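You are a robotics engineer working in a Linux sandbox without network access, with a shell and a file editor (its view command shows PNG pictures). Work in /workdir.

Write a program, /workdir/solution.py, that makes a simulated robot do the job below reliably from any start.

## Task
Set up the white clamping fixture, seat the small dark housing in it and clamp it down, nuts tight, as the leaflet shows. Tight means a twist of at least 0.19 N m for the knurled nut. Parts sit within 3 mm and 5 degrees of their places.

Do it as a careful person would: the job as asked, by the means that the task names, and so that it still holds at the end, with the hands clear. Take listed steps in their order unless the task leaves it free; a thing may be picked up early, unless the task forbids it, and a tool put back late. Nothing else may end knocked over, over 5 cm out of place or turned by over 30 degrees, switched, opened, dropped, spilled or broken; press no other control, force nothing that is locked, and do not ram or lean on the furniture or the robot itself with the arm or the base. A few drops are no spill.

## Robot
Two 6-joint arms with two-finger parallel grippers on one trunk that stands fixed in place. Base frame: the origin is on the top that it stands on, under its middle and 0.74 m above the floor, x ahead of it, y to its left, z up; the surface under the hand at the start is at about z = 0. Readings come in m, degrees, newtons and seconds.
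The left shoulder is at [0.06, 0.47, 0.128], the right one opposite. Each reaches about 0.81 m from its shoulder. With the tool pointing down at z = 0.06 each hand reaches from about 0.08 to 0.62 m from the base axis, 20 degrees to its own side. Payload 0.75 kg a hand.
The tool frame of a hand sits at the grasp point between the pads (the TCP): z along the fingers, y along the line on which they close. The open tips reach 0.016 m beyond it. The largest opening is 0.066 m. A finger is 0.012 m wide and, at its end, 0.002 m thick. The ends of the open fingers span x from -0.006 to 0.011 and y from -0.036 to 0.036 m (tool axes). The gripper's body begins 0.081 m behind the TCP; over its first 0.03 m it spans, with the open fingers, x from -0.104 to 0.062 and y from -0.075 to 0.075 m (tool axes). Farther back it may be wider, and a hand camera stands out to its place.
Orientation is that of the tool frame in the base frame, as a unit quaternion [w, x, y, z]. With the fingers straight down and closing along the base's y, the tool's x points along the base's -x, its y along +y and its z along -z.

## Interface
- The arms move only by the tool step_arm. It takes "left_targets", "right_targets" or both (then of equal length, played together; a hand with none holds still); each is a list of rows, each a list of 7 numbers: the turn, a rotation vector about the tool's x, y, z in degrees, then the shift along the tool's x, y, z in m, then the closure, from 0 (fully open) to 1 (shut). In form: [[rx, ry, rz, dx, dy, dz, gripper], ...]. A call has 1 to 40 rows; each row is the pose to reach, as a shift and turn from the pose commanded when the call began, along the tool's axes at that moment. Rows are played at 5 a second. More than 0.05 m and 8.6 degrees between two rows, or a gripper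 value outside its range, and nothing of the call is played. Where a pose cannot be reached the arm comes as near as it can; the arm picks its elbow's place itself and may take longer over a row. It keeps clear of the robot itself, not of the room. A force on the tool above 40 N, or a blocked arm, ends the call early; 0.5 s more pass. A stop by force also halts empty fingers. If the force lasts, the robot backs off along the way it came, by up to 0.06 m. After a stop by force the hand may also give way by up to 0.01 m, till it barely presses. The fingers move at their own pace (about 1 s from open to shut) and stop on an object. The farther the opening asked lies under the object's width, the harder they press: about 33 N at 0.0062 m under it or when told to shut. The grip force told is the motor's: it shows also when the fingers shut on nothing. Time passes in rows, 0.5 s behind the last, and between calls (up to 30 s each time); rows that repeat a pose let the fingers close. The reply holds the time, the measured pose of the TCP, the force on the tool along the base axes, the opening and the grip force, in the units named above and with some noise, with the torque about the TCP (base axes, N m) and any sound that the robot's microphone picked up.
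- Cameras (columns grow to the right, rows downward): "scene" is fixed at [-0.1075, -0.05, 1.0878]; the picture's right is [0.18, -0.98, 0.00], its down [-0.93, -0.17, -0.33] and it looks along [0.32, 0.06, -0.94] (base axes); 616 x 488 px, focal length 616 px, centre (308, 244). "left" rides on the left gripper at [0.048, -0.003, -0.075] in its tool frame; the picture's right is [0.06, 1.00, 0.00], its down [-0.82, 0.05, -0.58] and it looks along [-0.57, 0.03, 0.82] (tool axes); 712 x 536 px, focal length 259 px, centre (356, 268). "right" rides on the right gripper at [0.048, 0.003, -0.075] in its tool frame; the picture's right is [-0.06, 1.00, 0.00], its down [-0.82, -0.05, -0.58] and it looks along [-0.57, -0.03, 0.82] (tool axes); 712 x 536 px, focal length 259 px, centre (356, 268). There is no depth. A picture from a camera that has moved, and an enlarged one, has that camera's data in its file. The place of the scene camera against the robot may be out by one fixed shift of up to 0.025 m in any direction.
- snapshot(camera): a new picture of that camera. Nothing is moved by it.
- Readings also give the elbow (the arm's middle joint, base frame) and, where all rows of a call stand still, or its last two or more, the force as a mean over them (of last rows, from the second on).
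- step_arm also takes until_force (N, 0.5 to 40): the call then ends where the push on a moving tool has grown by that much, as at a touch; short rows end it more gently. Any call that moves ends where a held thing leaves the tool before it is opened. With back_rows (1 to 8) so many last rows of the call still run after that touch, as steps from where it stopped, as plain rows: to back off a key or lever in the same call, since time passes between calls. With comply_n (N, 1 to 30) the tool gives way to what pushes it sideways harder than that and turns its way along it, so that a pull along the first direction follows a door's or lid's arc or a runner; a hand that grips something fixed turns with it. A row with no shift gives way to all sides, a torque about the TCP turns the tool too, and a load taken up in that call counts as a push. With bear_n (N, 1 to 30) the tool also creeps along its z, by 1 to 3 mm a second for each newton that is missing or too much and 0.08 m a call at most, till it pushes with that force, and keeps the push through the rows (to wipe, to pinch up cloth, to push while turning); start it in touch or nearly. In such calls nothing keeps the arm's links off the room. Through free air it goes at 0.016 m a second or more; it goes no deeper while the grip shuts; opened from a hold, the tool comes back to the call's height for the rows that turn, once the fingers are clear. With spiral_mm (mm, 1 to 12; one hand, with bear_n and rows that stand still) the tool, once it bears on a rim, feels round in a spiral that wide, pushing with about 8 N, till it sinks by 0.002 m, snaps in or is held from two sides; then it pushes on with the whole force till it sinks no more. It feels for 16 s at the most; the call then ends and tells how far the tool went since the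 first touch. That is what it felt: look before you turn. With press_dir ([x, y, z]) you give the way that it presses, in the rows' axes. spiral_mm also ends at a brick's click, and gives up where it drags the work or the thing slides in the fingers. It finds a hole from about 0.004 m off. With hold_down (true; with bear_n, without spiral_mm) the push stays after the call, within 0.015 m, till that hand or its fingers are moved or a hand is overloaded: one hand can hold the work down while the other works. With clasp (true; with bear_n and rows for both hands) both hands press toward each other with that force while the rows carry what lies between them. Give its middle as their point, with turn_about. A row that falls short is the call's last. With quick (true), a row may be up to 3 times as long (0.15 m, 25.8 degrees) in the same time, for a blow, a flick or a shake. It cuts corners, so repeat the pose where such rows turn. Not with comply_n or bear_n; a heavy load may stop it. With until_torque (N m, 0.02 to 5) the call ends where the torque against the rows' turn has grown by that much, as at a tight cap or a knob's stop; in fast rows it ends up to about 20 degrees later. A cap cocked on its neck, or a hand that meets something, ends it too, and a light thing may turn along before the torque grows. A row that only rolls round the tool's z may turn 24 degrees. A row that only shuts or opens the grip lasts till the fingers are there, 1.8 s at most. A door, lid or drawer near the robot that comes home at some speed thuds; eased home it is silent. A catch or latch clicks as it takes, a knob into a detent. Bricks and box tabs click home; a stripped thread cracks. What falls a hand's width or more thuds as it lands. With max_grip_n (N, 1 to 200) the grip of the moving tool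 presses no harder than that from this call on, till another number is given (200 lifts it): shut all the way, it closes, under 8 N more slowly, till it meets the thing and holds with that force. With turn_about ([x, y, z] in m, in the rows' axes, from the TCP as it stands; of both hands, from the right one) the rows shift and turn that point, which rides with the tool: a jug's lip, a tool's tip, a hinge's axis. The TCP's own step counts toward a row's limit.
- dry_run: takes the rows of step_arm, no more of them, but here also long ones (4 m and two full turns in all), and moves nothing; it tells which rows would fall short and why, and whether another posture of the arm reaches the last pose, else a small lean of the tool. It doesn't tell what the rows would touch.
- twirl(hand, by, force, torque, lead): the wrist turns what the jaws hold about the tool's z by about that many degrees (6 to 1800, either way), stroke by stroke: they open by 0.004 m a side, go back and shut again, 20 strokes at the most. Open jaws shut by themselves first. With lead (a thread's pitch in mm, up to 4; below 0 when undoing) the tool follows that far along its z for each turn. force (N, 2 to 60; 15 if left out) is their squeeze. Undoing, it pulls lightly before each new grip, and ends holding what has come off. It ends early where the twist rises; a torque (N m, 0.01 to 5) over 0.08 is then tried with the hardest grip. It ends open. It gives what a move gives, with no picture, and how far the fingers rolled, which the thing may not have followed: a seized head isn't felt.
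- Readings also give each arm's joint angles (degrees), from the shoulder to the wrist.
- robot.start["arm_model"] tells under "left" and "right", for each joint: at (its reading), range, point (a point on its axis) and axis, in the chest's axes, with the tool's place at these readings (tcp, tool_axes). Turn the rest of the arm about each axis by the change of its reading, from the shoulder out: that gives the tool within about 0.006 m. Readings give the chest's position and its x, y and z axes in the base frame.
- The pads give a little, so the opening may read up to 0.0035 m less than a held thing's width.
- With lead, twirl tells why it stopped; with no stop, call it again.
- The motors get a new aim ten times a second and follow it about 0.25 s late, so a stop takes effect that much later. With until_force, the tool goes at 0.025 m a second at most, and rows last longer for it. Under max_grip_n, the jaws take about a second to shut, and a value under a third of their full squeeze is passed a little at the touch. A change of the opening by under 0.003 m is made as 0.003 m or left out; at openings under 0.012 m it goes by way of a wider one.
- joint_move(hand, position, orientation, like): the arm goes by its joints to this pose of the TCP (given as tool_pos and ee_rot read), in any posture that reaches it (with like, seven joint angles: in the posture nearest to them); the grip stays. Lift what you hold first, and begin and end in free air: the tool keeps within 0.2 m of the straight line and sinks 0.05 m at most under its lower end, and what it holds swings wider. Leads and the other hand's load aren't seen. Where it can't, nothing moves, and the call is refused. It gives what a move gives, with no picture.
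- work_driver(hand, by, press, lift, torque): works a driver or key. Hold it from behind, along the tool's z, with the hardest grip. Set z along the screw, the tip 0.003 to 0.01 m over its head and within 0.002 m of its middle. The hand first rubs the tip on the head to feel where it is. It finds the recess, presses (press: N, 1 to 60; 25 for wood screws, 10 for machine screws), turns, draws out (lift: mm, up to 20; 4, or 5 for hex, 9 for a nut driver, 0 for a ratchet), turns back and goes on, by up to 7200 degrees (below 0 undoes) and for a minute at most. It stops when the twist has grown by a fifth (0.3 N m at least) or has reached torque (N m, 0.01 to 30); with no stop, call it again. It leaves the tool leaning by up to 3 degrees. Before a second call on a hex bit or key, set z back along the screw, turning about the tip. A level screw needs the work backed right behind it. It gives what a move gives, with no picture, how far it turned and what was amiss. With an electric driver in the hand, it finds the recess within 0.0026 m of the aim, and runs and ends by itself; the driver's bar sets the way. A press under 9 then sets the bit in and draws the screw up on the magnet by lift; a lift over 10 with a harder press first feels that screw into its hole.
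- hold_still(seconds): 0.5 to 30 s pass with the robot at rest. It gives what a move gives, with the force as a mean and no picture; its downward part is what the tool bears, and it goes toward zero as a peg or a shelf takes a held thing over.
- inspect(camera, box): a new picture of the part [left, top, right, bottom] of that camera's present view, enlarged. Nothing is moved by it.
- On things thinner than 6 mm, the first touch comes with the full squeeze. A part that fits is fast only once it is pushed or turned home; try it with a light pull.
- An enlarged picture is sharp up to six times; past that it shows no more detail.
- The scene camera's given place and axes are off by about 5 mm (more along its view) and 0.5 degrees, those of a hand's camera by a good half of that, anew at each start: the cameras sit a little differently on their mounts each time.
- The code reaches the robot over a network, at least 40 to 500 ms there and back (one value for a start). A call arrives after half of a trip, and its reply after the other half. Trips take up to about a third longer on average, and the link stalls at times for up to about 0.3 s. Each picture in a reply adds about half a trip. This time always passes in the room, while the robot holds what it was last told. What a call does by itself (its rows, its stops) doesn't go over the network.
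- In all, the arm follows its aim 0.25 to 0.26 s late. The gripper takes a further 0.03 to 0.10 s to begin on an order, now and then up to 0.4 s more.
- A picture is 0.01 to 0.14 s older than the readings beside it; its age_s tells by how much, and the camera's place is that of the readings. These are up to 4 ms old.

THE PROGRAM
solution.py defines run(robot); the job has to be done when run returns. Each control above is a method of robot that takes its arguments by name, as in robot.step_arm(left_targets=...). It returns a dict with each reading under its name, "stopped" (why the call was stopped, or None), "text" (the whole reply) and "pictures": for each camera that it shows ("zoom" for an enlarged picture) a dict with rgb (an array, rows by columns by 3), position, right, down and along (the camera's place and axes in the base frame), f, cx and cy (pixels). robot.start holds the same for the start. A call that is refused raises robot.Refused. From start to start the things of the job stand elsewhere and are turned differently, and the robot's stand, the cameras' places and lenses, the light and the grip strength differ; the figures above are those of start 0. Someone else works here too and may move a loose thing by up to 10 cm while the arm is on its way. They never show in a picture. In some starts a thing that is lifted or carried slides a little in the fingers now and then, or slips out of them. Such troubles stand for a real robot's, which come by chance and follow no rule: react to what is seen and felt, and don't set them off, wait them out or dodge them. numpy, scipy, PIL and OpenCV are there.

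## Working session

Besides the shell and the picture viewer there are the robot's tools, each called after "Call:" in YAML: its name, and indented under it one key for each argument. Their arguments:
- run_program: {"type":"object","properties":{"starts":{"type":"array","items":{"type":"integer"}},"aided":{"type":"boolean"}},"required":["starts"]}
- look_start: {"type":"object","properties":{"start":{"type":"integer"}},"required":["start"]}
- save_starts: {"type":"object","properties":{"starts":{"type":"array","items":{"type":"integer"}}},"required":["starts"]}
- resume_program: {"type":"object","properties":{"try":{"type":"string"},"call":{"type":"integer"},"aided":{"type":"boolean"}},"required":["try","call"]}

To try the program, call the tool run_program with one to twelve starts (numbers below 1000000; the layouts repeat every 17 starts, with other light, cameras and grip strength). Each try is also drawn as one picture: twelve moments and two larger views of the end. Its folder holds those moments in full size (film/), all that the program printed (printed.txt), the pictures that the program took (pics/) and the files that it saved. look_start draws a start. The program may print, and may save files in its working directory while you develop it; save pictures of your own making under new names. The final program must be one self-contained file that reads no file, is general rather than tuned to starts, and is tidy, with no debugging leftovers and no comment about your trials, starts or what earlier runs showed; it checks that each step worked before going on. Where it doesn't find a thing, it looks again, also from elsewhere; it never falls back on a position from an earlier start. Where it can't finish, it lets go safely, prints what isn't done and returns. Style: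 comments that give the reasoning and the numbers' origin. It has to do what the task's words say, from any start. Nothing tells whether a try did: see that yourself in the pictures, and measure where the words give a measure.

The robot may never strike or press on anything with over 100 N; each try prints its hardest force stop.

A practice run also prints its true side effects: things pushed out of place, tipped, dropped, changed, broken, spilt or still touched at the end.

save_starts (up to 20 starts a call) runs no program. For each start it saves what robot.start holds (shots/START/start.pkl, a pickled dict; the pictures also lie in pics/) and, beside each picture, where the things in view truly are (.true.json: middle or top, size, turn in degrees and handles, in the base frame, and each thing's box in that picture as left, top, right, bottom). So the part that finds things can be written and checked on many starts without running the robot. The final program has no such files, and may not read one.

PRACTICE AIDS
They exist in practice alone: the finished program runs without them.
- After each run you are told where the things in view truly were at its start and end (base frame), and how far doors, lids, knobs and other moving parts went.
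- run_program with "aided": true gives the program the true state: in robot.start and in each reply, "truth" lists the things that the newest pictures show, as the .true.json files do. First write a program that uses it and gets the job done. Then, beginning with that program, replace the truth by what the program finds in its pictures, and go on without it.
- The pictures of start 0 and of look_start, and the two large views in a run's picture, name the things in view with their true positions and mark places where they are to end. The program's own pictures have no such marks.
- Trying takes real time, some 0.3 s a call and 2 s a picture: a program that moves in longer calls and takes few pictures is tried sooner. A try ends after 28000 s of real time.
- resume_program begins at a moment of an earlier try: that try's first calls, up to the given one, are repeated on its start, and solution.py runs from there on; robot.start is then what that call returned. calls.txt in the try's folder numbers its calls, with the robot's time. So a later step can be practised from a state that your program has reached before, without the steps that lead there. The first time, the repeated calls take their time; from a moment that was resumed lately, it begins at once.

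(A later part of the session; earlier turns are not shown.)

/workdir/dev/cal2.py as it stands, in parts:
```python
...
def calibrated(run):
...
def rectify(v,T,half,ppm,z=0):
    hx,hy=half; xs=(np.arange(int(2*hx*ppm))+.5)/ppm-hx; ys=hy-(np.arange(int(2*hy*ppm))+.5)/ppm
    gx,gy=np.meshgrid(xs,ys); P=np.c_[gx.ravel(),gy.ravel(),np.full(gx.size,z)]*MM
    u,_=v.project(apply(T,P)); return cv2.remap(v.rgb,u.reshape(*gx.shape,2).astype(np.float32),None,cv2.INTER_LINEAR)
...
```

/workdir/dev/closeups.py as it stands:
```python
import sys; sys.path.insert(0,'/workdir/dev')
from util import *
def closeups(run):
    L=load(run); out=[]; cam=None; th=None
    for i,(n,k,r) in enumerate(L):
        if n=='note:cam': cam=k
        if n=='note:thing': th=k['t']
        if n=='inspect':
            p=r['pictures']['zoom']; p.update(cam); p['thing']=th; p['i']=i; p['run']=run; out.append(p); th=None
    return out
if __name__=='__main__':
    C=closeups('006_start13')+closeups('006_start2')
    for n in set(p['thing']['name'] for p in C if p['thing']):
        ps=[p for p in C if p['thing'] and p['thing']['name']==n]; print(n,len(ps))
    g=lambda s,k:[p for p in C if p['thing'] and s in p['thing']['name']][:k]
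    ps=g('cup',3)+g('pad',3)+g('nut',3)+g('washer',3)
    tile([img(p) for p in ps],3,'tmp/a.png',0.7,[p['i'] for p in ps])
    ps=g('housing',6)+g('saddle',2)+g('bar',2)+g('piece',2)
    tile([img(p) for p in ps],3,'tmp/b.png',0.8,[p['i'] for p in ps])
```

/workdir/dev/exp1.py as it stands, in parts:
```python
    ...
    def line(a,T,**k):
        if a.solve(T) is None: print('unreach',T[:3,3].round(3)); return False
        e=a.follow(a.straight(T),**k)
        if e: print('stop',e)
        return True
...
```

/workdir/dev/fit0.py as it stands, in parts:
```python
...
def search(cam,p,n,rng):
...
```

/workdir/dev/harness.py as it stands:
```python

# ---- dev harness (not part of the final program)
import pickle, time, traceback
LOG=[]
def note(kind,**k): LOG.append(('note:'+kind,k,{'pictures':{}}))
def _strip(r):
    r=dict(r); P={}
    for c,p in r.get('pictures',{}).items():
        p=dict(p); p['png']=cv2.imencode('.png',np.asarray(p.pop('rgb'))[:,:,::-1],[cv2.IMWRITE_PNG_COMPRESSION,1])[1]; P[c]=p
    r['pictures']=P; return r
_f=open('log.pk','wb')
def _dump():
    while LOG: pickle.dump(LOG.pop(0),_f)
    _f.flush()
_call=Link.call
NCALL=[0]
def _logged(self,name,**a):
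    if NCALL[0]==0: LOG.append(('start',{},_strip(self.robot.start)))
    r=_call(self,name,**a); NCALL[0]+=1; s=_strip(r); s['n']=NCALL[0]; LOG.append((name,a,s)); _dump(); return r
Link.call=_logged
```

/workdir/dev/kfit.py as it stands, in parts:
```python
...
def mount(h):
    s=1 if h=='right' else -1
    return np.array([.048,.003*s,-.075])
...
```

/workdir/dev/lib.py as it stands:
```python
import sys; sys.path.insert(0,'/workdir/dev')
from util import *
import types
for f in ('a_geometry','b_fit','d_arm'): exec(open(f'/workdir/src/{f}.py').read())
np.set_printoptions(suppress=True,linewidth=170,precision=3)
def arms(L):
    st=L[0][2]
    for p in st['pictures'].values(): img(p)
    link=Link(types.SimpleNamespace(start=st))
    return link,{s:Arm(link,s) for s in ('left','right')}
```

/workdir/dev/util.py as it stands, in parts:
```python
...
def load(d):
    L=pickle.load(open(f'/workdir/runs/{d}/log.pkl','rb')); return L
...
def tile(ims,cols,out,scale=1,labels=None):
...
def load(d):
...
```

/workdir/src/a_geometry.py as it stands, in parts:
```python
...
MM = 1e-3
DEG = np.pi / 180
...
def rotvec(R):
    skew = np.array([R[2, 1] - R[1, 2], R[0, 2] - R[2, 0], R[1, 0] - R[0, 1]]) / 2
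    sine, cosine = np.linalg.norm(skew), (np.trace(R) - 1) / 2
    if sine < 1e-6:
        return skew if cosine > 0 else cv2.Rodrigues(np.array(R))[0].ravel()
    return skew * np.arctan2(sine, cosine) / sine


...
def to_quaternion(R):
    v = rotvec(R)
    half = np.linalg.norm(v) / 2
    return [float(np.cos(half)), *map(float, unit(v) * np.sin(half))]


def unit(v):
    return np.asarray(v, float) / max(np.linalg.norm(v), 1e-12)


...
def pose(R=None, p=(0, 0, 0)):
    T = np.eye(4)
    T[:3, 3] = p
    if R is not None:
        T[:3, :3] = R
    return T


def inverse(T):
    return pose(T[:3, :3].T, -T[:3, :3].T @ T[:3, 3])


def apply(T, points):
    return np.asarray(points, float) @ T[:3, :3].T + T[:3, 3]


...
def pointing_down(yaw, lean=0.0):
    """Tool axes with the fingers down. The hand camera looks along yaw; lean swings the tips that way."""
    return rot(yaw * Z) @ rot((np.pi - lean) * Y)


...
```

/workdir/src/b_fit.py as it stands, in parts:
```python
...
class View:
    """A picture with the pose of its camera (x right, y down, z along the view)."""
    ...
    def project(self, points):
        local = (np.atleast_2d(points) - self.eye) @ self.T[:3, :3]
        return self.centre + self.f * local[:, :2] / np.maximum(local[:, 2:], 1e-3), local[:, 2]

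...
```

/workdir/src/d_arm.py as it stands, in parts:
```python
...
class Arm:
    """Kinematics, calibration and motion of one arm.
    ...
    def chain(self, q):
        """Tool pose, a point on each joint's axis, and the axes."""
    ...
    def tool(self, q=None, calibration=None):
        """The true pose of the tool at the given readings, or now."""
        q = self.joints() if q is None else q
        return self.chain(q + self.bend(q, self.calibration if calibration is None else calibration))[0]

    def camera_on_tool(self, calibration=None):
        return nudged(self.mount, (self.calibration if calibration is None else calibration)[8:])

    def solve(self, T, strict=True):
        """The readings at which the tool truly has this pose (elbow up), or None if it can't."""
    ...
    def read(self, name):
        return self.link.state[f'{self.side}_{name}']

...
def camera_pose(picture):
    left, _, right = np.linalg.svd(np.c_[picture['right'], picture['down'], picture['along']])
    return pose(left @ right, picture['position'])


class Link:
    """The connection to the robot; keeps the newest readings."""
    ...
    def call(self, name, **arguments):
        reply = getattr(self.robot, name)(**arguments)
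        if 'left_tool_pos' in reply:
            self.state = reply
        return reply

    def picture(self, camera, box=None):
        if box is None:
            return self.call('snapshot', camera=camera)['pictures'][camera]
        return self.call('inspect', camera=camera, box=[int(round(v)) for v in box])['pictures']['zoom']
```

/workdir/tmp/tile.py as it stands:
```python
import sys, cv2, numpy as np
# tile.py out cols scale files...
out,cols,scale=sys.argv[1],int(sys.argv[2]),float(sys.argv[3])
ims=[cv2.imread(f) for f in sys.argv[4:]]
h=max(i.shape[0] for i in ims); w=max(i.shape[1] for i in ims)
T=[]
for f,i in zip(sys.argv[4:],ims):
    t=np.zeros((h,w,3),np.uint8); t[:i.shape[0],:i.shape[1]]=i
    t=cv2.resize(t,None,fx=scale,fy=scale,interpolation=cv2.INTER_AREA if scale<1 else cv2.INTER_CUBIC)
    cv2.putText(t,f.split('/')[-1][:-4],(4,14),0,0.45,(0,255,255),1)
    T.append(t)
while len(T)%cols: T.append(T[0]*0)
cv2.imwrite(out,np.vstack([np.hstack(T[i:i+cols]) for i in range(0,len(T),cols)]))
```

View /workdir/tmp/a.png

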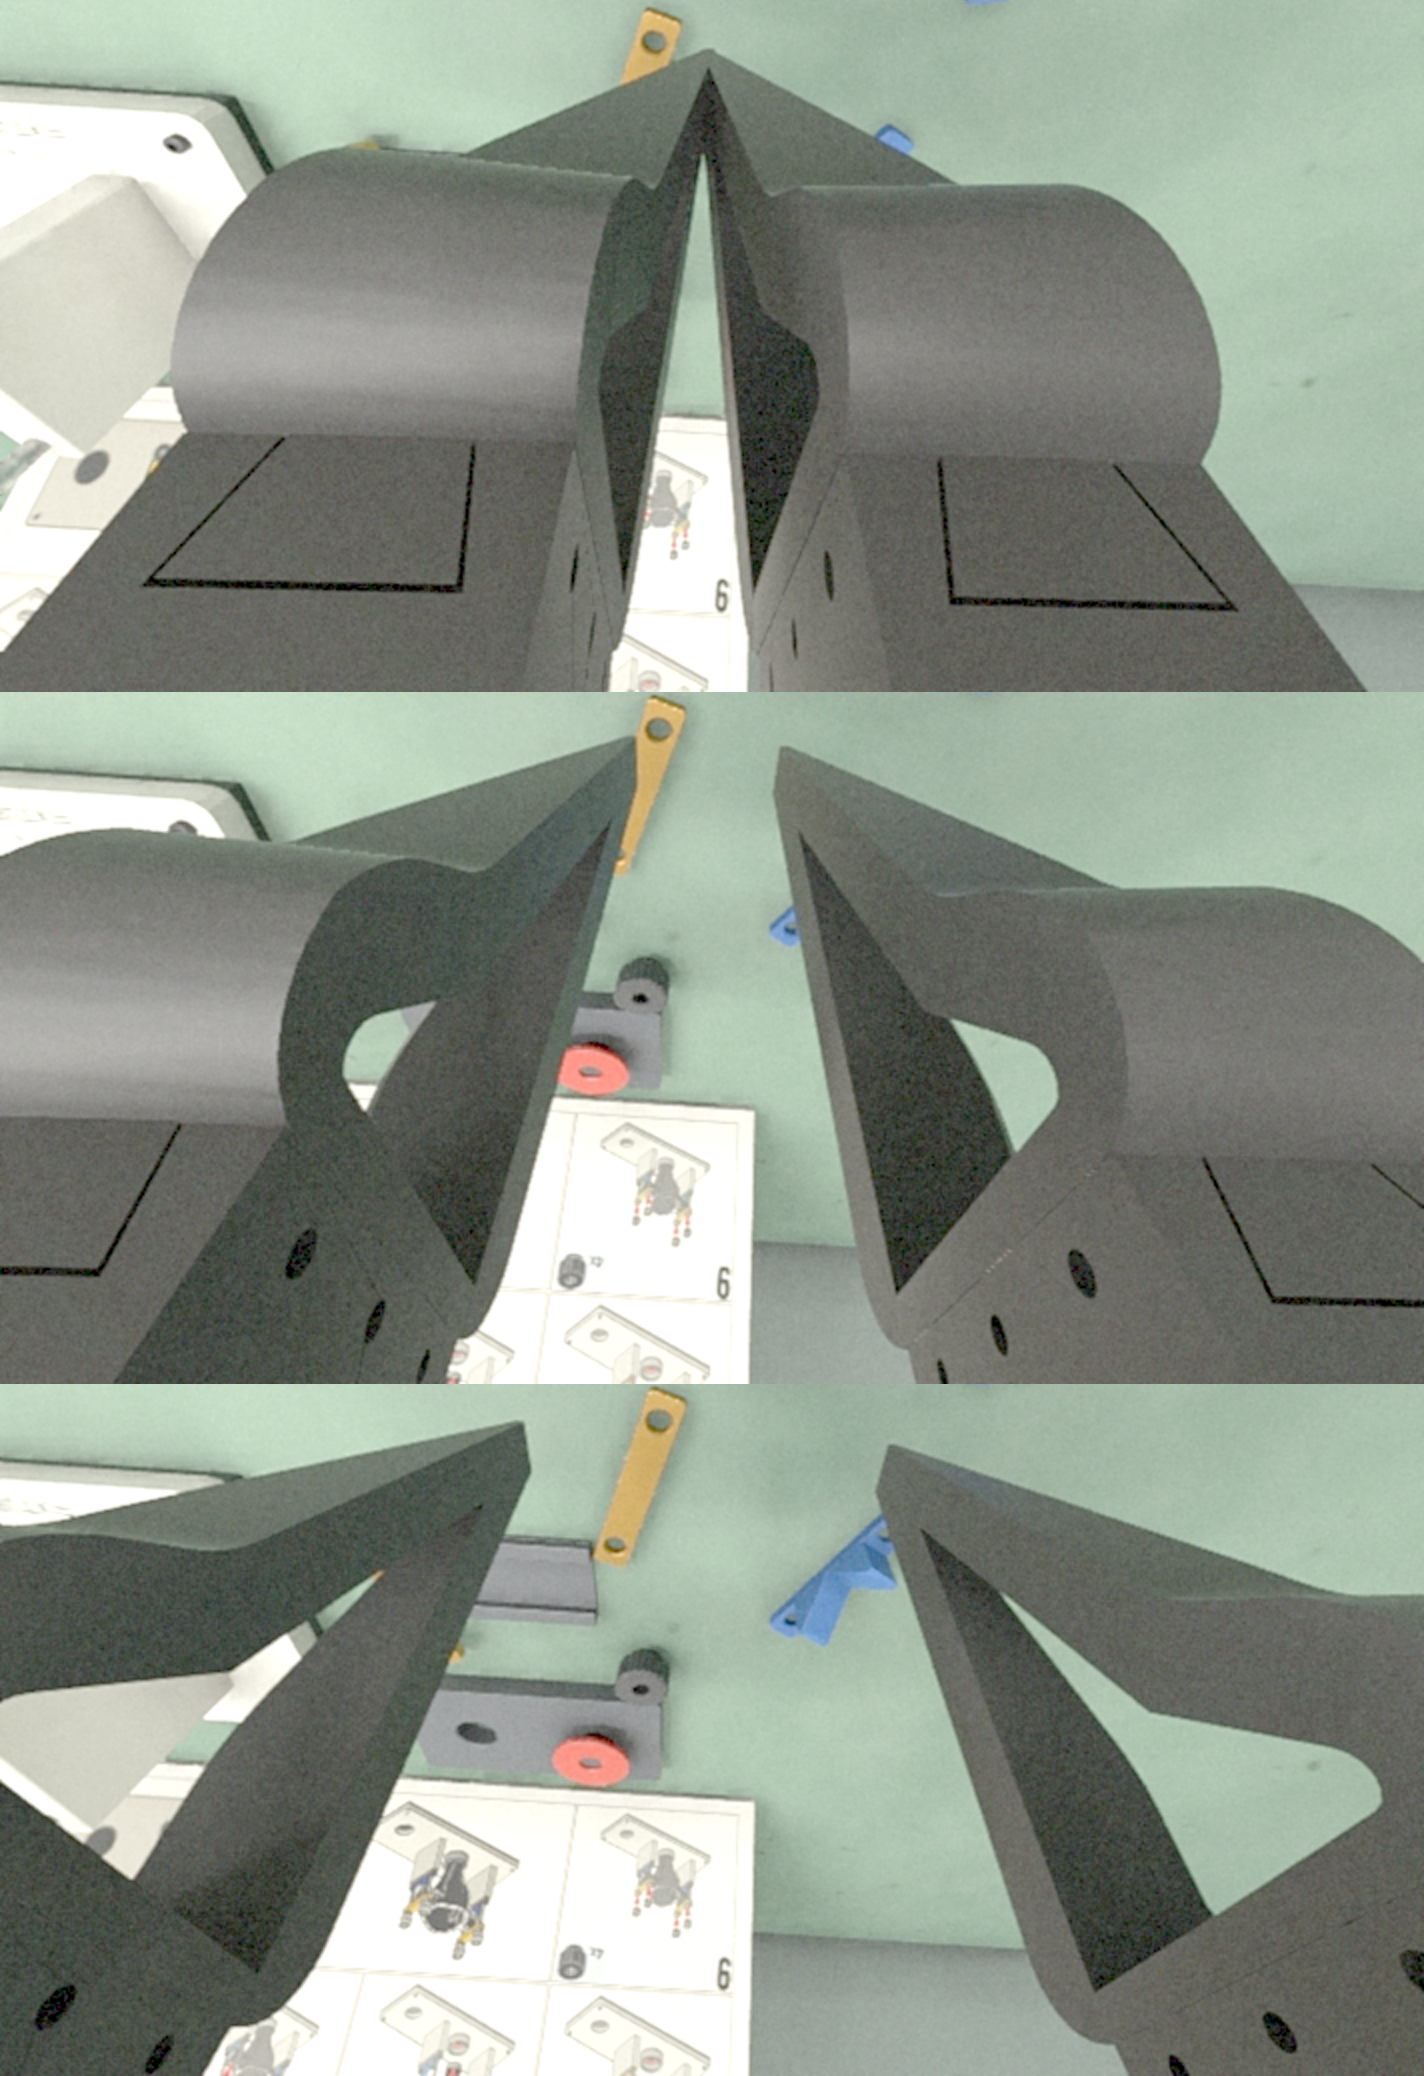

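View /workdir/tmp/b.png

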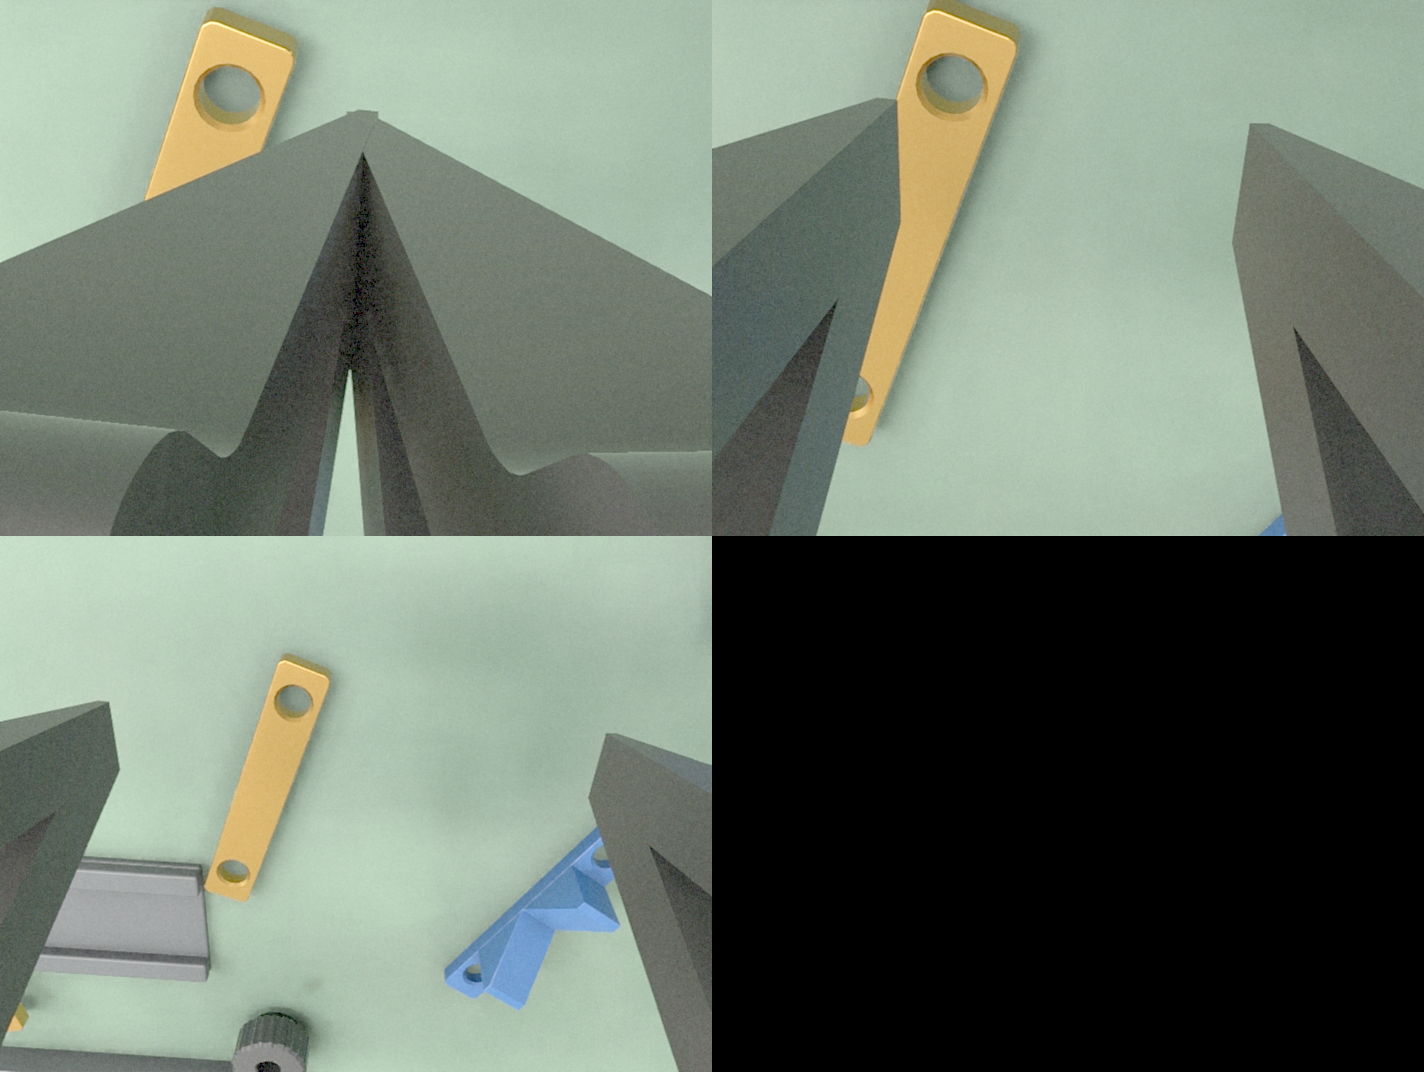

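```bash
cd /workdir; cat > dev/fing2.py <<'EOF'
from cal2 import *
C,TF,A=calibrated('006_start13'); a=A['left']; M=a.camera_on_tool(); print(M[:3,3],a.mount[:3,3])
v=View(dict(rgb=np.zeros((536,712,3),np.uint8),f=259.1,cx=356,cy=268),M)
off={0:0,26:692,65.9:1384}
P={'tip+':{26:((636,737),(781,747)),65.9:((523,1422),(890,1445))},
'tip-':{26:((638,785),(775,793)),65.9:((530,1470),(877,1492))},
'apex':{26:((610,820),(800,830)),65.9:((483,1505),(920,1527))},
'hbot':{26:((475,1282),(898,1294)),65.9:((260,1972),(1097,1990)),0:((622,597),(755,600))},
'knee':{26:((478,872),(940,895)),0:((655,190),(770,197))},
'archbase':{26:((288,1123),(1113,1157)),0:((577,442),(843,453))},
'screw1':{26:((301,1253),(1083,1272)),0:((575,568),(829,575))},
'back':{26:((462,1338),(905,1347)),65.9:((240,2024),(1115,2043))},
'archtop':{26:((410,860),(1010,890)),0:((635,180),(795,188))},
'archfront':{26:((278,1070),(1128,1075)),0:((578,400),(850,380))},
'outerknee':{26:((285,847),(1120,887)),0:((470,155),(965,185))},
}
for n,d in P.items():
    def res(x):
        r=[]
        for g,uv in d.items():
            for s,u in zip((-1,1),uv):
                r+=list(v.project(np.array([x[0],s*(x[1]+g/2)+x[3],x[2]])*MM)[0][0]-[u[0]/2-.25,(u[1]-off[g]+380)/2-.25])
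        return r
    s=least_squares(res,[0,0,-10,0]); print(n,s.x.round(1),np.abs(s.fun).max().round(1))
def onplane(u,g,axis,val):
    f=(np.array([u[0]/2-.25,(u[1]-off[g]+380)/2-.25])-v.centre)/v.f; r=M[:3,:3]@[*f,1]; return (M[:3,3]+r*(val*MM-M[axis,3])/r[axis])/MM
print(onplane((187,433),0,2,-57),onplane((1200,463),0,2,-57),onplane((0,650),0,0,27),onplane((1368,690),0,0,27))
EOF
python dev/fing2.py
```

```text
[ 0.046 -0.001 -0.071] [ 0.048 -0.003 -0.075]
tip+ [ 8.5  0.  16.   0.1] 0.5
tip- [-1.   0.  15.8  0.2] 0.7
apex [ 1.3  2.4 -0.5  0.1] 0.5
hbot [-15.8   6.5 -55.    0.2] 2.1
knee [ 21.7   4.3 -41.    0. ] 0.8
archbase [ 21.2   6.2 -59.2   0. ] 2.0
screw1 [ 14.8   6.3 -61.9  -0. ] 0.4
back [-18.9   7.5 -58.    0.3] 0.8
archtop [ 27.3   4.7 -47.   -0.1] 0.2
archfront [ 24.4   6.1 -58.   -0. ] 9.6
outerknee [ 22.5  18.9 -39.5   0.4] 2.6
[ 16.462 -27.754 -57.   ] [ 16.786  27.995 -57.   ] [ 27.    -18.618 -67.55 ] [ 27.     17.804 -67.839]
```

```bash
cd /workdir; ls runs/006_start13 runs/006_start13/film | head -40; python -c "
import cv2;print(cv2.imread('runs/006_start13/film.png').shape)"; python tmp/tile.py tmp/a.png 4 0.7 shots/{1,3,5,7,8,10,12,16}/pics/000_scene.png
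```

```text
runs/006_start13:
calls.txt
film
film.png
log.pk
pics
printed.txt
solution.py

runs/006_start13/film:
00_0s.png
01_24s.png
02_46s.png
03_75s.png
04_99s.png
05_123s.png
06_156s.png
07_204s.png
08_256s.png
09_340s.png
10_419s.png
11_517s.png
(1000, 1280, 3)
```

View /workdir/runs/006_start13/film.png

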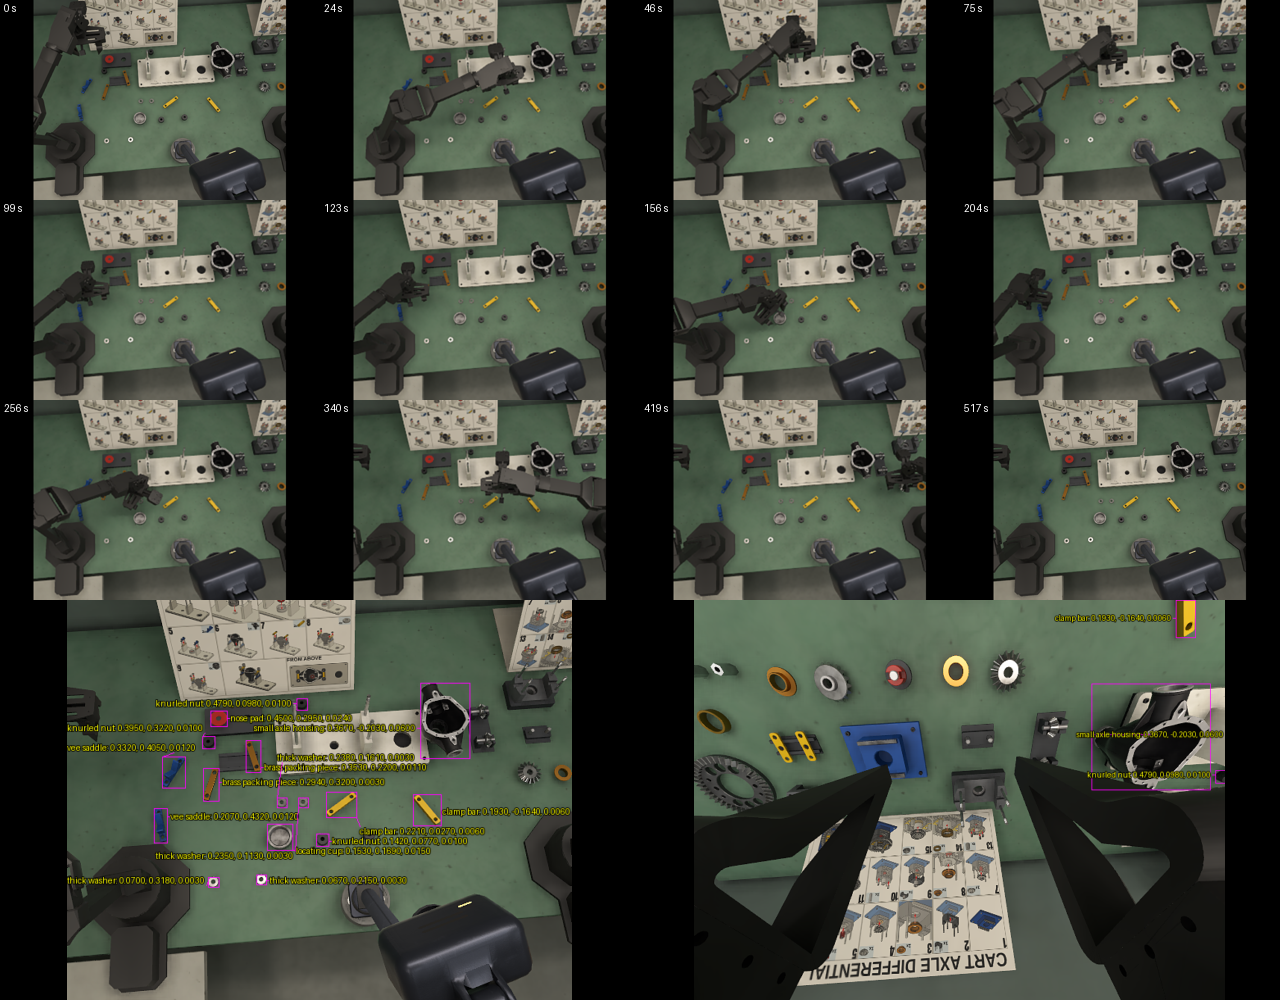

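View /workdir/tmp/a.png

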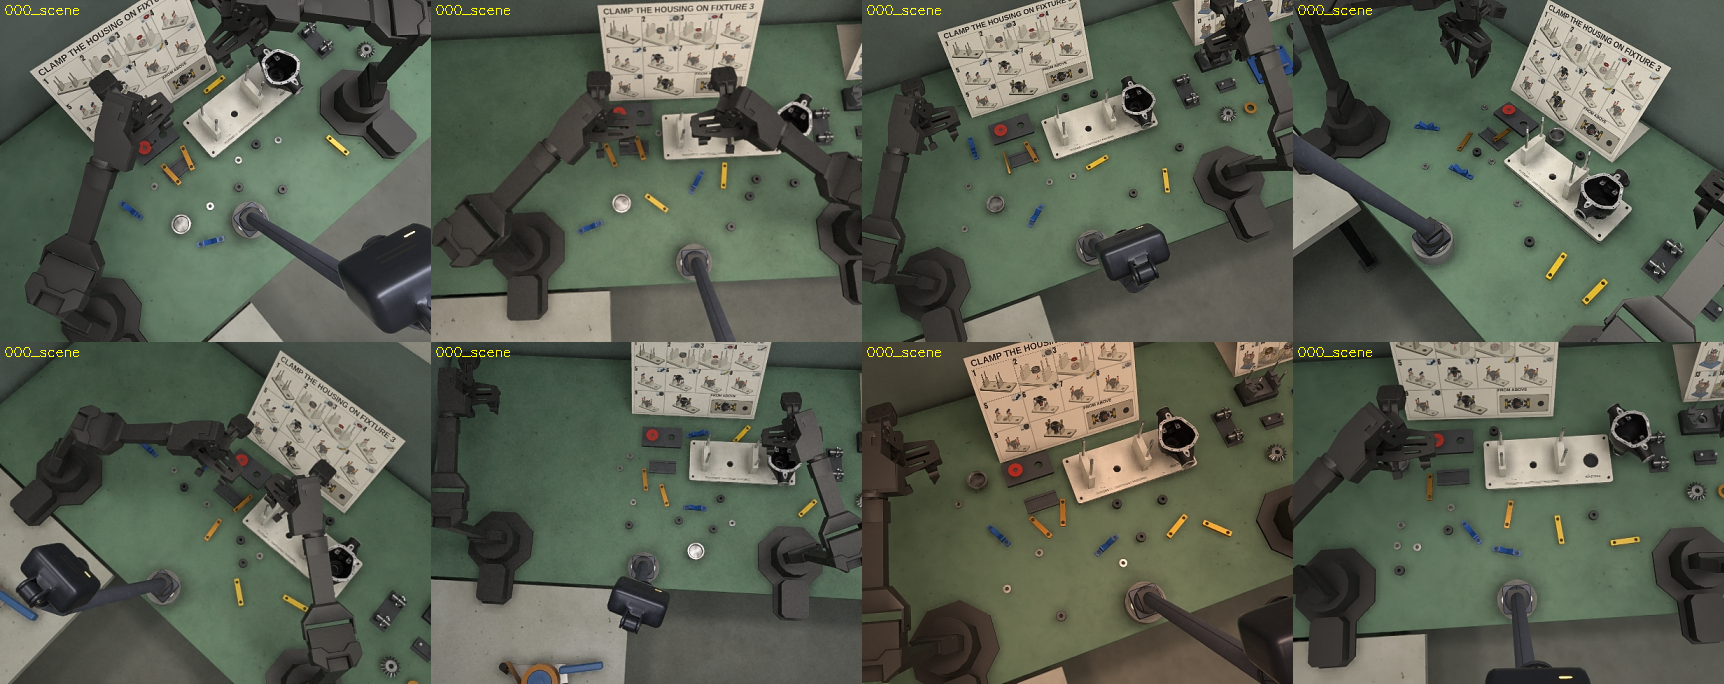

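```bash
cd /workdir; cat > dev/exp2.py <<'EOF'
def run(robot):
    link=Link(robot); A={s:Arm(link,s) for s in ('left','right')}
    def jm(a,T):
        link.call('joint_move',hand=a.side,position=[float(v) for v in T[:3,3]],orientation=to_quaternion(T[:3,:3])); a.aim=a.solve(T,False)
    for a in A.values(): jm(a,pose(pointing_down(a.outward*60*DEG),[0.19,0.68*a.outward,0.28]))
    link.picture('scene')
    a=A['left']; jm(a,pose(pointing_down(-60*DEG),[0.25,0.2,0.2]))
    n=0
    for z in (0.02,0.1,0.2):
      for yaw,lean in [(0,0),(-45,0),(-90,0),(-135,0),(180,0),(90,0),(45,0),(180,25),(-90,25),(-135,25),(0,-25),(0,25),(180,45),(-90,45),(-135,45)]:
        for ang in (-30,0,45,90):
            if z>0.05 and (ang==-30 or lean==45): continue
            R=pointing_down(yaw*DEG,lean*DEG); d=np.array([np.cos(ang*DEG),np.sin(ang*DEG),0])
            Ts=[pose(R,d*r+[0,0,z]) for r in np.arange(0.28,0.03,-0.008)]
            o=inverse(a.chain(a.aim)[0]); rows=[[*map(float,rotvec((o@T)[:3,:3])/DEG),*map(float,(o@T)[:3,3]),0.0] for T in Ts]
            try: r=link.call('dry_run',left_targets=rows)
            except robot.Refused as e: print('ref',e); continue
            note('dry',z=z,yaw=yaw,lean=lean,ang=ang,Ts=Ts,text=r['text']); n+=1
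            if n in (2,9): print(r['text'])
    # the hand seen by the scene camera and the other hand
    b=A['right']
    for yaw in (-90,0,90,-45):
        jm(a,pose(pointing_down(yaw*DEG),[0.22,0.2,0.12]))
        jm(b,pose(pointing_down(90*DEG,115*DEG),[0.22,-0.12,0.3]))
        note('hand',T=a.tool(),cam=b.tool()@b.camera_on_tool()); link.picture('right')
    jm(b,pose(pointing_down(-60*DEG),[0.19,-0.68,0.28]))
    e=np.array(robot.start['pictures']['scene']['position']); c=np.array([0.22,0.05,0.3]); u=unit(e-c); zz=unit(np.cross(X,u)); zz*=-np.sign(zz[1])
    for x in (-u,np.cross(u,zz),-np.cross(u,zz)):
        T=pose(np.c_[x,np.cross(zz,x),zz],c+zz*0.1)
        try: jm(a,T)
        except robot.Refused as er: print(er); continue
        v=View(robot.start['pictures']['scene'],camera_pose(robot.start['pictures']['scene'])); (p,),_=v.project(c)
        note('hand',T=a.tool(),cam=v.T); link.picture('scene',[p[0]-130,p[1]-103,p[0]+130,p[1]+103])
    _dump()
EOF
cat src/a_geometry.py src/b_fit.py src/d_arm.py dev/harness.py dev/exp2.py > solution.py
```

```text
(no output)
```

Call:
run_program:
  starts: [13]

```text
start 13: the program crashed; ended at 24 s after 138 calls; force stops 0; side effects: none; picture: runs/007_start13/film.png
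truly, at the start (base frame, m): locating cup middle [0.153, 0.169, 0.015], turned -116.0 degrees; nose pad middle [0.45, 0.295, 0.024], turned -90.0 degrees; small axle housing middle [0.367, -0.203, 0.06], turned 11.0 degrees; brass packing piece middle [0.353, 0.22, 0.011], turned -76.0 degrees; vee saddle middle [0.207, 0.432, 0.012], turned -80.0 degrees; clamp bar middle [0.193, -0.164, 0.006], turned 122.0 degrees; brass packing piece middle [0.294, 0.32, 0.003], turned -108.0 degrees; vee saddle middle [0.332, 0.405, 0.012], turned 58.0 degrees; clamp bar middle [0.221, 0.027, 0.006], turned -147.0 degrees; thick washer middle [0.238, 0.161, 0.003], turned -63.0 degrees; thick washer middle [0.067, 0.215, 0.003], turned -99.0 degrees; thick washer middle [0.07, 0.318, 0.003], turned -143.0 degrees; thick washer middle [0.235, 0.113, 0.003], turned 142.0 degrees; knurled nut middle [0.395, 0.322, 0.01], turned -87.0 degrees; knurled nut middle [0.142, 0.077, 0.01], turned -81.0 degrees; knurled nut middle [0.479, 0.098, 0.01], turned -132.0 degrees
truly, at the end (base frame, m): locating cup middle [0.153, 0.169, 0.015], turned -116.0 degrees; nose pad middle [0.45, 0.295, 0.024], turned -90.0 degrees; small axle housing middle [0.367, -0.203, 0.06], turned 11.0 degrees; brass packing piece middle [0.353, 0.22, 0.011], turned -76.0 degrees; vee saddle middle [0.207, 0.432, 0.012], turned -80.0 degrees; clamp bar middle [0.193, -0.164, 0.006], turned 122.0 degrees; brass packing piece middle [0.294, 0.32, 0.003], turned -108.0 degrees; vee saddle middle [0.332, 0.405, 0.012], turned 58.0 degrees; clamp bar middle [0.221, 0.027, 0.006], turned -147.0 degrees; thick washer middle [0.238, 0.161, 0.003], turned -63.0 degrees; thick washer middle [0.067, 0.215,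 0.003], turned -99.0 degrees; thick washer middle [0.07, 0.318, 0.003], turned -143.0 degrees; thick washer middle [0.235, 0.113, 0.003], turned 142.0 degrees; knurled nut middle [0.395, 0.322, 0.01], turned -87.0 degrees; knurled nut middle [0.142, 0.077, 0.01], turned -81.0 degrees; knurled nut middle [0.479, 0.098, 0.01], turned -132.0 degrees
left hand would fall short: row 16, 17, 18, 19, 20, 21, 22, 23, 24, 25, 26, 27, 28, 29, 30, 31, 32 (row 16: the arm would meet the robot's body; short by 0.01 m and 0.0 degrees; no clear posture reaches the last pose from here)
left hand would fall short: row 1, 2, 3, 4, 5, 6, 8, 9, 10, 11, 12, 13, 14, 15, 16, 17, 18, 19, 20, 21, 22, 23, 24, 25, 26, 27, 28, 29, 30, 31, 32 (row 1: joint 2 at its end (1 is at the shoulder); short by 0.048 m and 4.0 degrees; no clear posture reaches the last pose from here)
Traceback (most recent call last):
  File "solution.py", line 531, in run
    jm(b,pose(pointing_down(90*DEG,115*DEG),[0.22,-0.12,0.3]))
    ~~^^^^^^^^^^^^^^^^^^^^^^^^^^^^^^^^^^^^^^^^^^^^^^^^^^^^^^^^
  File "solution.py", line 511, in jm
    link.call('joint_move',hand=a.side,position=[float(v) for v in T[:3,3]],orientation=to_quaternion(T[:3,:3])); a.aim=a.solve(T,False)
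    ~~~~~~~~~^^^^^^^^^^^^^^^^^^^^^^^^^^^^^^^^^^^^^^^^^^^^^^^^^^^^^^^^^^^^^^^^^^^^^^^^^^^^^^^^^^^^^^^^^^^^^^^^^^^
  File "solution.py", line 506, in _logged
    r=_call(self,name,**a); NCALL[0]+=1; s=_strip(r); s['n']=NCALL[0]; LOG.append((name,a,s)); _dump(); return r
  File "solution.py", line 478, in call
    reply = getattr(self.robot, name)(**arguments)
Refused: it found no way there; nothing moved
```

```bash
cd /workdir; cat > dev/dry1.py <<'EOF'
from lib import *
import re
L=load('007_start13'); D=[k for n,k,r in L if n=='note:dry']
tab={}
for k in D:
    m=re.search(r'short: row ([\d, ]+) \((.*?);',k['text'])
    if not m: s='free'
    else:
        rows=[int(x) for x in m.group(1).split(',')]; first=32
        while first-1 in rows: first-=1
        s=f"{280-8*(first-1)}"+('' if 'body' in m.group(2) else '*') if 32 in rows else 'free*'
    tab.setdefault((k['z'],k['yaw'],k['lean']),{})[k['ang']]=s
for k,v in tab.items(): print(k,v)
EOF
python dev/dry1.py
```

```text
(0.02, 0, 0) {-30: '224*', 0: '160', 45: '192', 90: '280'}
(0.02, -45, 0) {-30: '224*', 0: '160', 45: '192', 90: '280'}
(0.02, -90, 0) {-30: '224*', 0: '160', 45: '192', 90: '280'}
(0.02, -135, 0) {-30: '280*', 0: '168', 45: '184', 90: '280'}
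(0.02, 180, 0) {-30: '216*', 0: '160', 45: '192', 90: '280'}
(0.02, 90, 0) {-30: '216*', 0: '160', 45: '184', 90: '280'}
(0.02, 45, 0) {-30: '216*', 0: '160', 45: '184', 90: '280'}
(0.02, 180, 25) {-30: '104*', 0: '80', 45: '88', 90: '280'}
(0.02, -90, 25) {-30: '192', 0: '144', 45: '168', 90: '280'}
(0.02, -135, 25) {-30: '120', 0: '88', 45: '104', 90: '280'}
(0.02, 0, -25) {-30: '104*', 0: '80', 45: '88', 90: '280'}
(0.02, 0, 25) {-30: '280', 0: '248', 45: '280', 90: '280'}
(0.02, 180, 45) {-30: '56*', 0: '40', 45: '72', 90: '112'}
(0.02, -90, 45) {-30: '176', 0: '128', 45: '152', 90: '280'}
(0.02, -135, 45) {-30: '96', 0: '72', 45: '48', 90: '192'}
(0.1, 0, 0) {0: '160', 45: '192', 90: '280'}
(0.1, -45, 0) {0: '160', 45: '192', 90: '280'}
(0.1, -90, 0) {0: '160', 45: '192', 90: '280'}
(0.1, -135, 0) {0: '168', 45: '184', 90: '280'}
(0.1, 180, 0) {0: '160', 45: '192', 90: '280'}
(0.1, 90, 0) {0: '160', 45: '184', 90: '280'}
(0.1, 45, 0) {0: '160', 45: '184', 90: '280'}
(0.1, 180, 25) {0: '80', 45: '88', 90: '280'}
(0.1, -90, 25) {0: '144', 45: '168', 90: '280'}
(0.1, -135, 25) {0: '88', 45: '104', 90: '280'}
(0.1, 0, -25) {0: '80', 45: '88', 90: '280'}
(0.1, 0, 25) {0: '248', 45: '280', 90: '280'}
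(0.2, 0, 0) {0: '160', 45: '192', 90: '280'}
(0.2, -45, 0) {0: '160', 45: '184', 90: '280'}
(0.2, -90, 0) {0: '160', 45: '192', 90: '280'}
(0.2, -135, 0) {0: '168', 45: '184', 90: '280'}
(0.2, 180, 0) {0: '160', 45: '192', 90: '280'}
(0.2, 90, 0) {0: '160', 45: '184', 90: '280'}
(0.2, 45, 0) {0: '160', 45: '184', 90: '280'}
(0.2, 180, 25) {0: '80*', 45: '88', 90: '280'}
(0.2, -90, 25) {0: '144', 45: '168', 90: '280'}
(0.2, -135, 25) {0: '88', 45: '104', 90: '280'}
(0.2, 0, -25) {0: '80*', 45: '88', 90: '280'}
(0.2, 0, 25) {0: '248', 45: '280', 90: '280'}
```

```bash
cd /workdir; python - <<'EOF'
s=open('dev/exp2.py').read()
a=s.index("    for z in (0.02,0.1,0.2):"); b=s.index("    # the hand seen")
s=s[:a]+s[b:]
s=s.replace("pose(pointing_down(90*DEG,115*DEG),[0.22,-0.12,0.3])","pose(pointing_down(80*DEG,80*DEG),[0.22,-0.02,0.27])").replace("for yaw in (-90,0,90,-45):","for yaw in (-90,0,90,-180):")
open('dev/exp2.py','w').write(s)
EOF
cat src/a_geometry.py src/b_fit.py src/d_arm.py dev/harness.py dev/exp2.py > solution.py
```

```text
(no output)
```

Call:
run_program:
  starts: [13]

```text
start 13: the program ran to its end; ended at 37 s after 23 calls; force stops 0; side effects: none; picture: runs/008_start13/film.png
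truly, at the start (base frame, m): locating cup middle [0.153, 0.169, 0.015], turned -116.0 degrees; nose pad middle [0.45, 0.295, 0.024], turned -90.0 degrees; small axle housing middle [0.367, -0.203, 0.06], turned 11.0 degrees; brass packing piece middle [0.353, 0.22, 0.011], turned -76.0 degrees; vee saddle middle [0.207, 0.432, 0.012], turned -80.0 degrees; clamp bar middle [0.193, -0.164, 0.006], turned 122.0 degrees; brass packing piece middle [0.294, 0.32, 0.003], turned -108.0 degrees; vee saddle middle [0.332, 0.405, 0.012], turned 58.0 degrees; clamp bar middle [0.221, 0.027, 0.006], turned -147.0 degrees; thick washer middle [0.238, 0.161, 0.003], turned -63.0 degrees; thick washer middle [0.067, 0.215, 0.003], turned -99.0 degrees; thick washer middle [0.07, 0.318, 0.003], turned -143.0 degrees; thick washer middle [0.235, 0.113, 0.003], turned 142.0 degrees; knurled nut middle [0.395, 0.322, 0.01], turned -87.0 degrees; knurled nut middle [0.142, 0.077, 0.01], turned -81.0 degrees; knurled nut middle [0.479, 0.098, 0.01], turned -132.0 degrees
truly, at the end (base frame, m): locating cup middle [0.153, 0.169, 0.015], turned -116.0 degrees; nose pad middle [0.45, 0.295, 0.024], turned -90.0 degrees; small axle housing middle [0.367, -0.203, 0.06], turned 11.0 degrees; brass packing piece middle [0.353, 0.22, 0.011], turned -76.0 degrees; vee saddle middle [0.207, 0.432, 0.012], turned -80.0 degrees; clamp bar middle [0.193, -0.164, 0.006], turned 122.0 degrees; brass packing piece middle [0.294, 0.32, 0.003], turned -108.0 degrees; vee saddle middle [0.332, 0.405, 0.012], turned 58.0 degrees; clamp bar middle [0.221, 0.027, 0.006], turned -147.0 degrees; thick washer middle [0.238, 0.161, 0.003], turned -63.0 degrees; thick washer middle [0.067, 0.215,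 0.003], turned -99.0 degrees; thick washer middle [0.07, 0.318, 0.003], turned -143.0 degrees; thick washer middle [0.235, 0.113, 0.003], turned 142.0 degrees; knurled nut middle [0.395, 0.322, 0.01], turned -87.0 degrees; knurled nut middle [0.142, 0.077, 0.01], turned -81.0 degrees; knurled nut middle [0.479, 0.098, 0.01], turned -132.0 degrees
```

```bash
cd /workdir; cat > dev/hand1.py <<'EOF'
from cal2 import *
def grid(im,half,ppm,step=10):
    im=im.copy()
    for k in range(-200,201,step):
        c=(255,255,0) if k%50==0 else (0,200,255)
        x=int(round((k+half[0])*ppm)); y=int(round((half[1]-k)*ppm)); o=im.copy()
        cv2.line(o,(x,0),(x,9999),c,1); cv2.line(o,(0,y),(9999,y),c,1); im=cv2.addWeighted(im,.75,o,.25,0)
    return im
g=lambda im:(255*np.clip(im/200.,0,1)**.55).astype(np.uint8)
L=load('008_start13'); ims=[]; raw=[]
for i,(n,k,r) in enumerate(L):
    if n=='note:hand':
        p=list(L[i+1][2]['pictures'].values())[0]; img(p); v=View(p,k['cam']); e=apply(inverse(k['T']),v.eye); print(e)
        R=np.c_[X,-Z,Y] if abs(e[1])>abs(e[0]) else np.c_[Y,-Z,-X]
        ims.append(grid(g(rectify(v,k['T']@pose(R,[0,0,-.1]),(130,140),2.2)),(130,140),2.2))
tile(ims[4:]+ims[:3],3,'tmp/a.png')
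EOF
python dev/hand1.py
```

```text
[-0.303 -0.019 -0.12 ]
[ 0.014 -0.302 -0.118]
[ 0.302  0.013 -0.117]
[-0.017  0.303 -0.118]
[-0.865  0.001 -0.121]
[-0.005  0.865 -0.117]
[-0.002 -0.865 -0.119]
```

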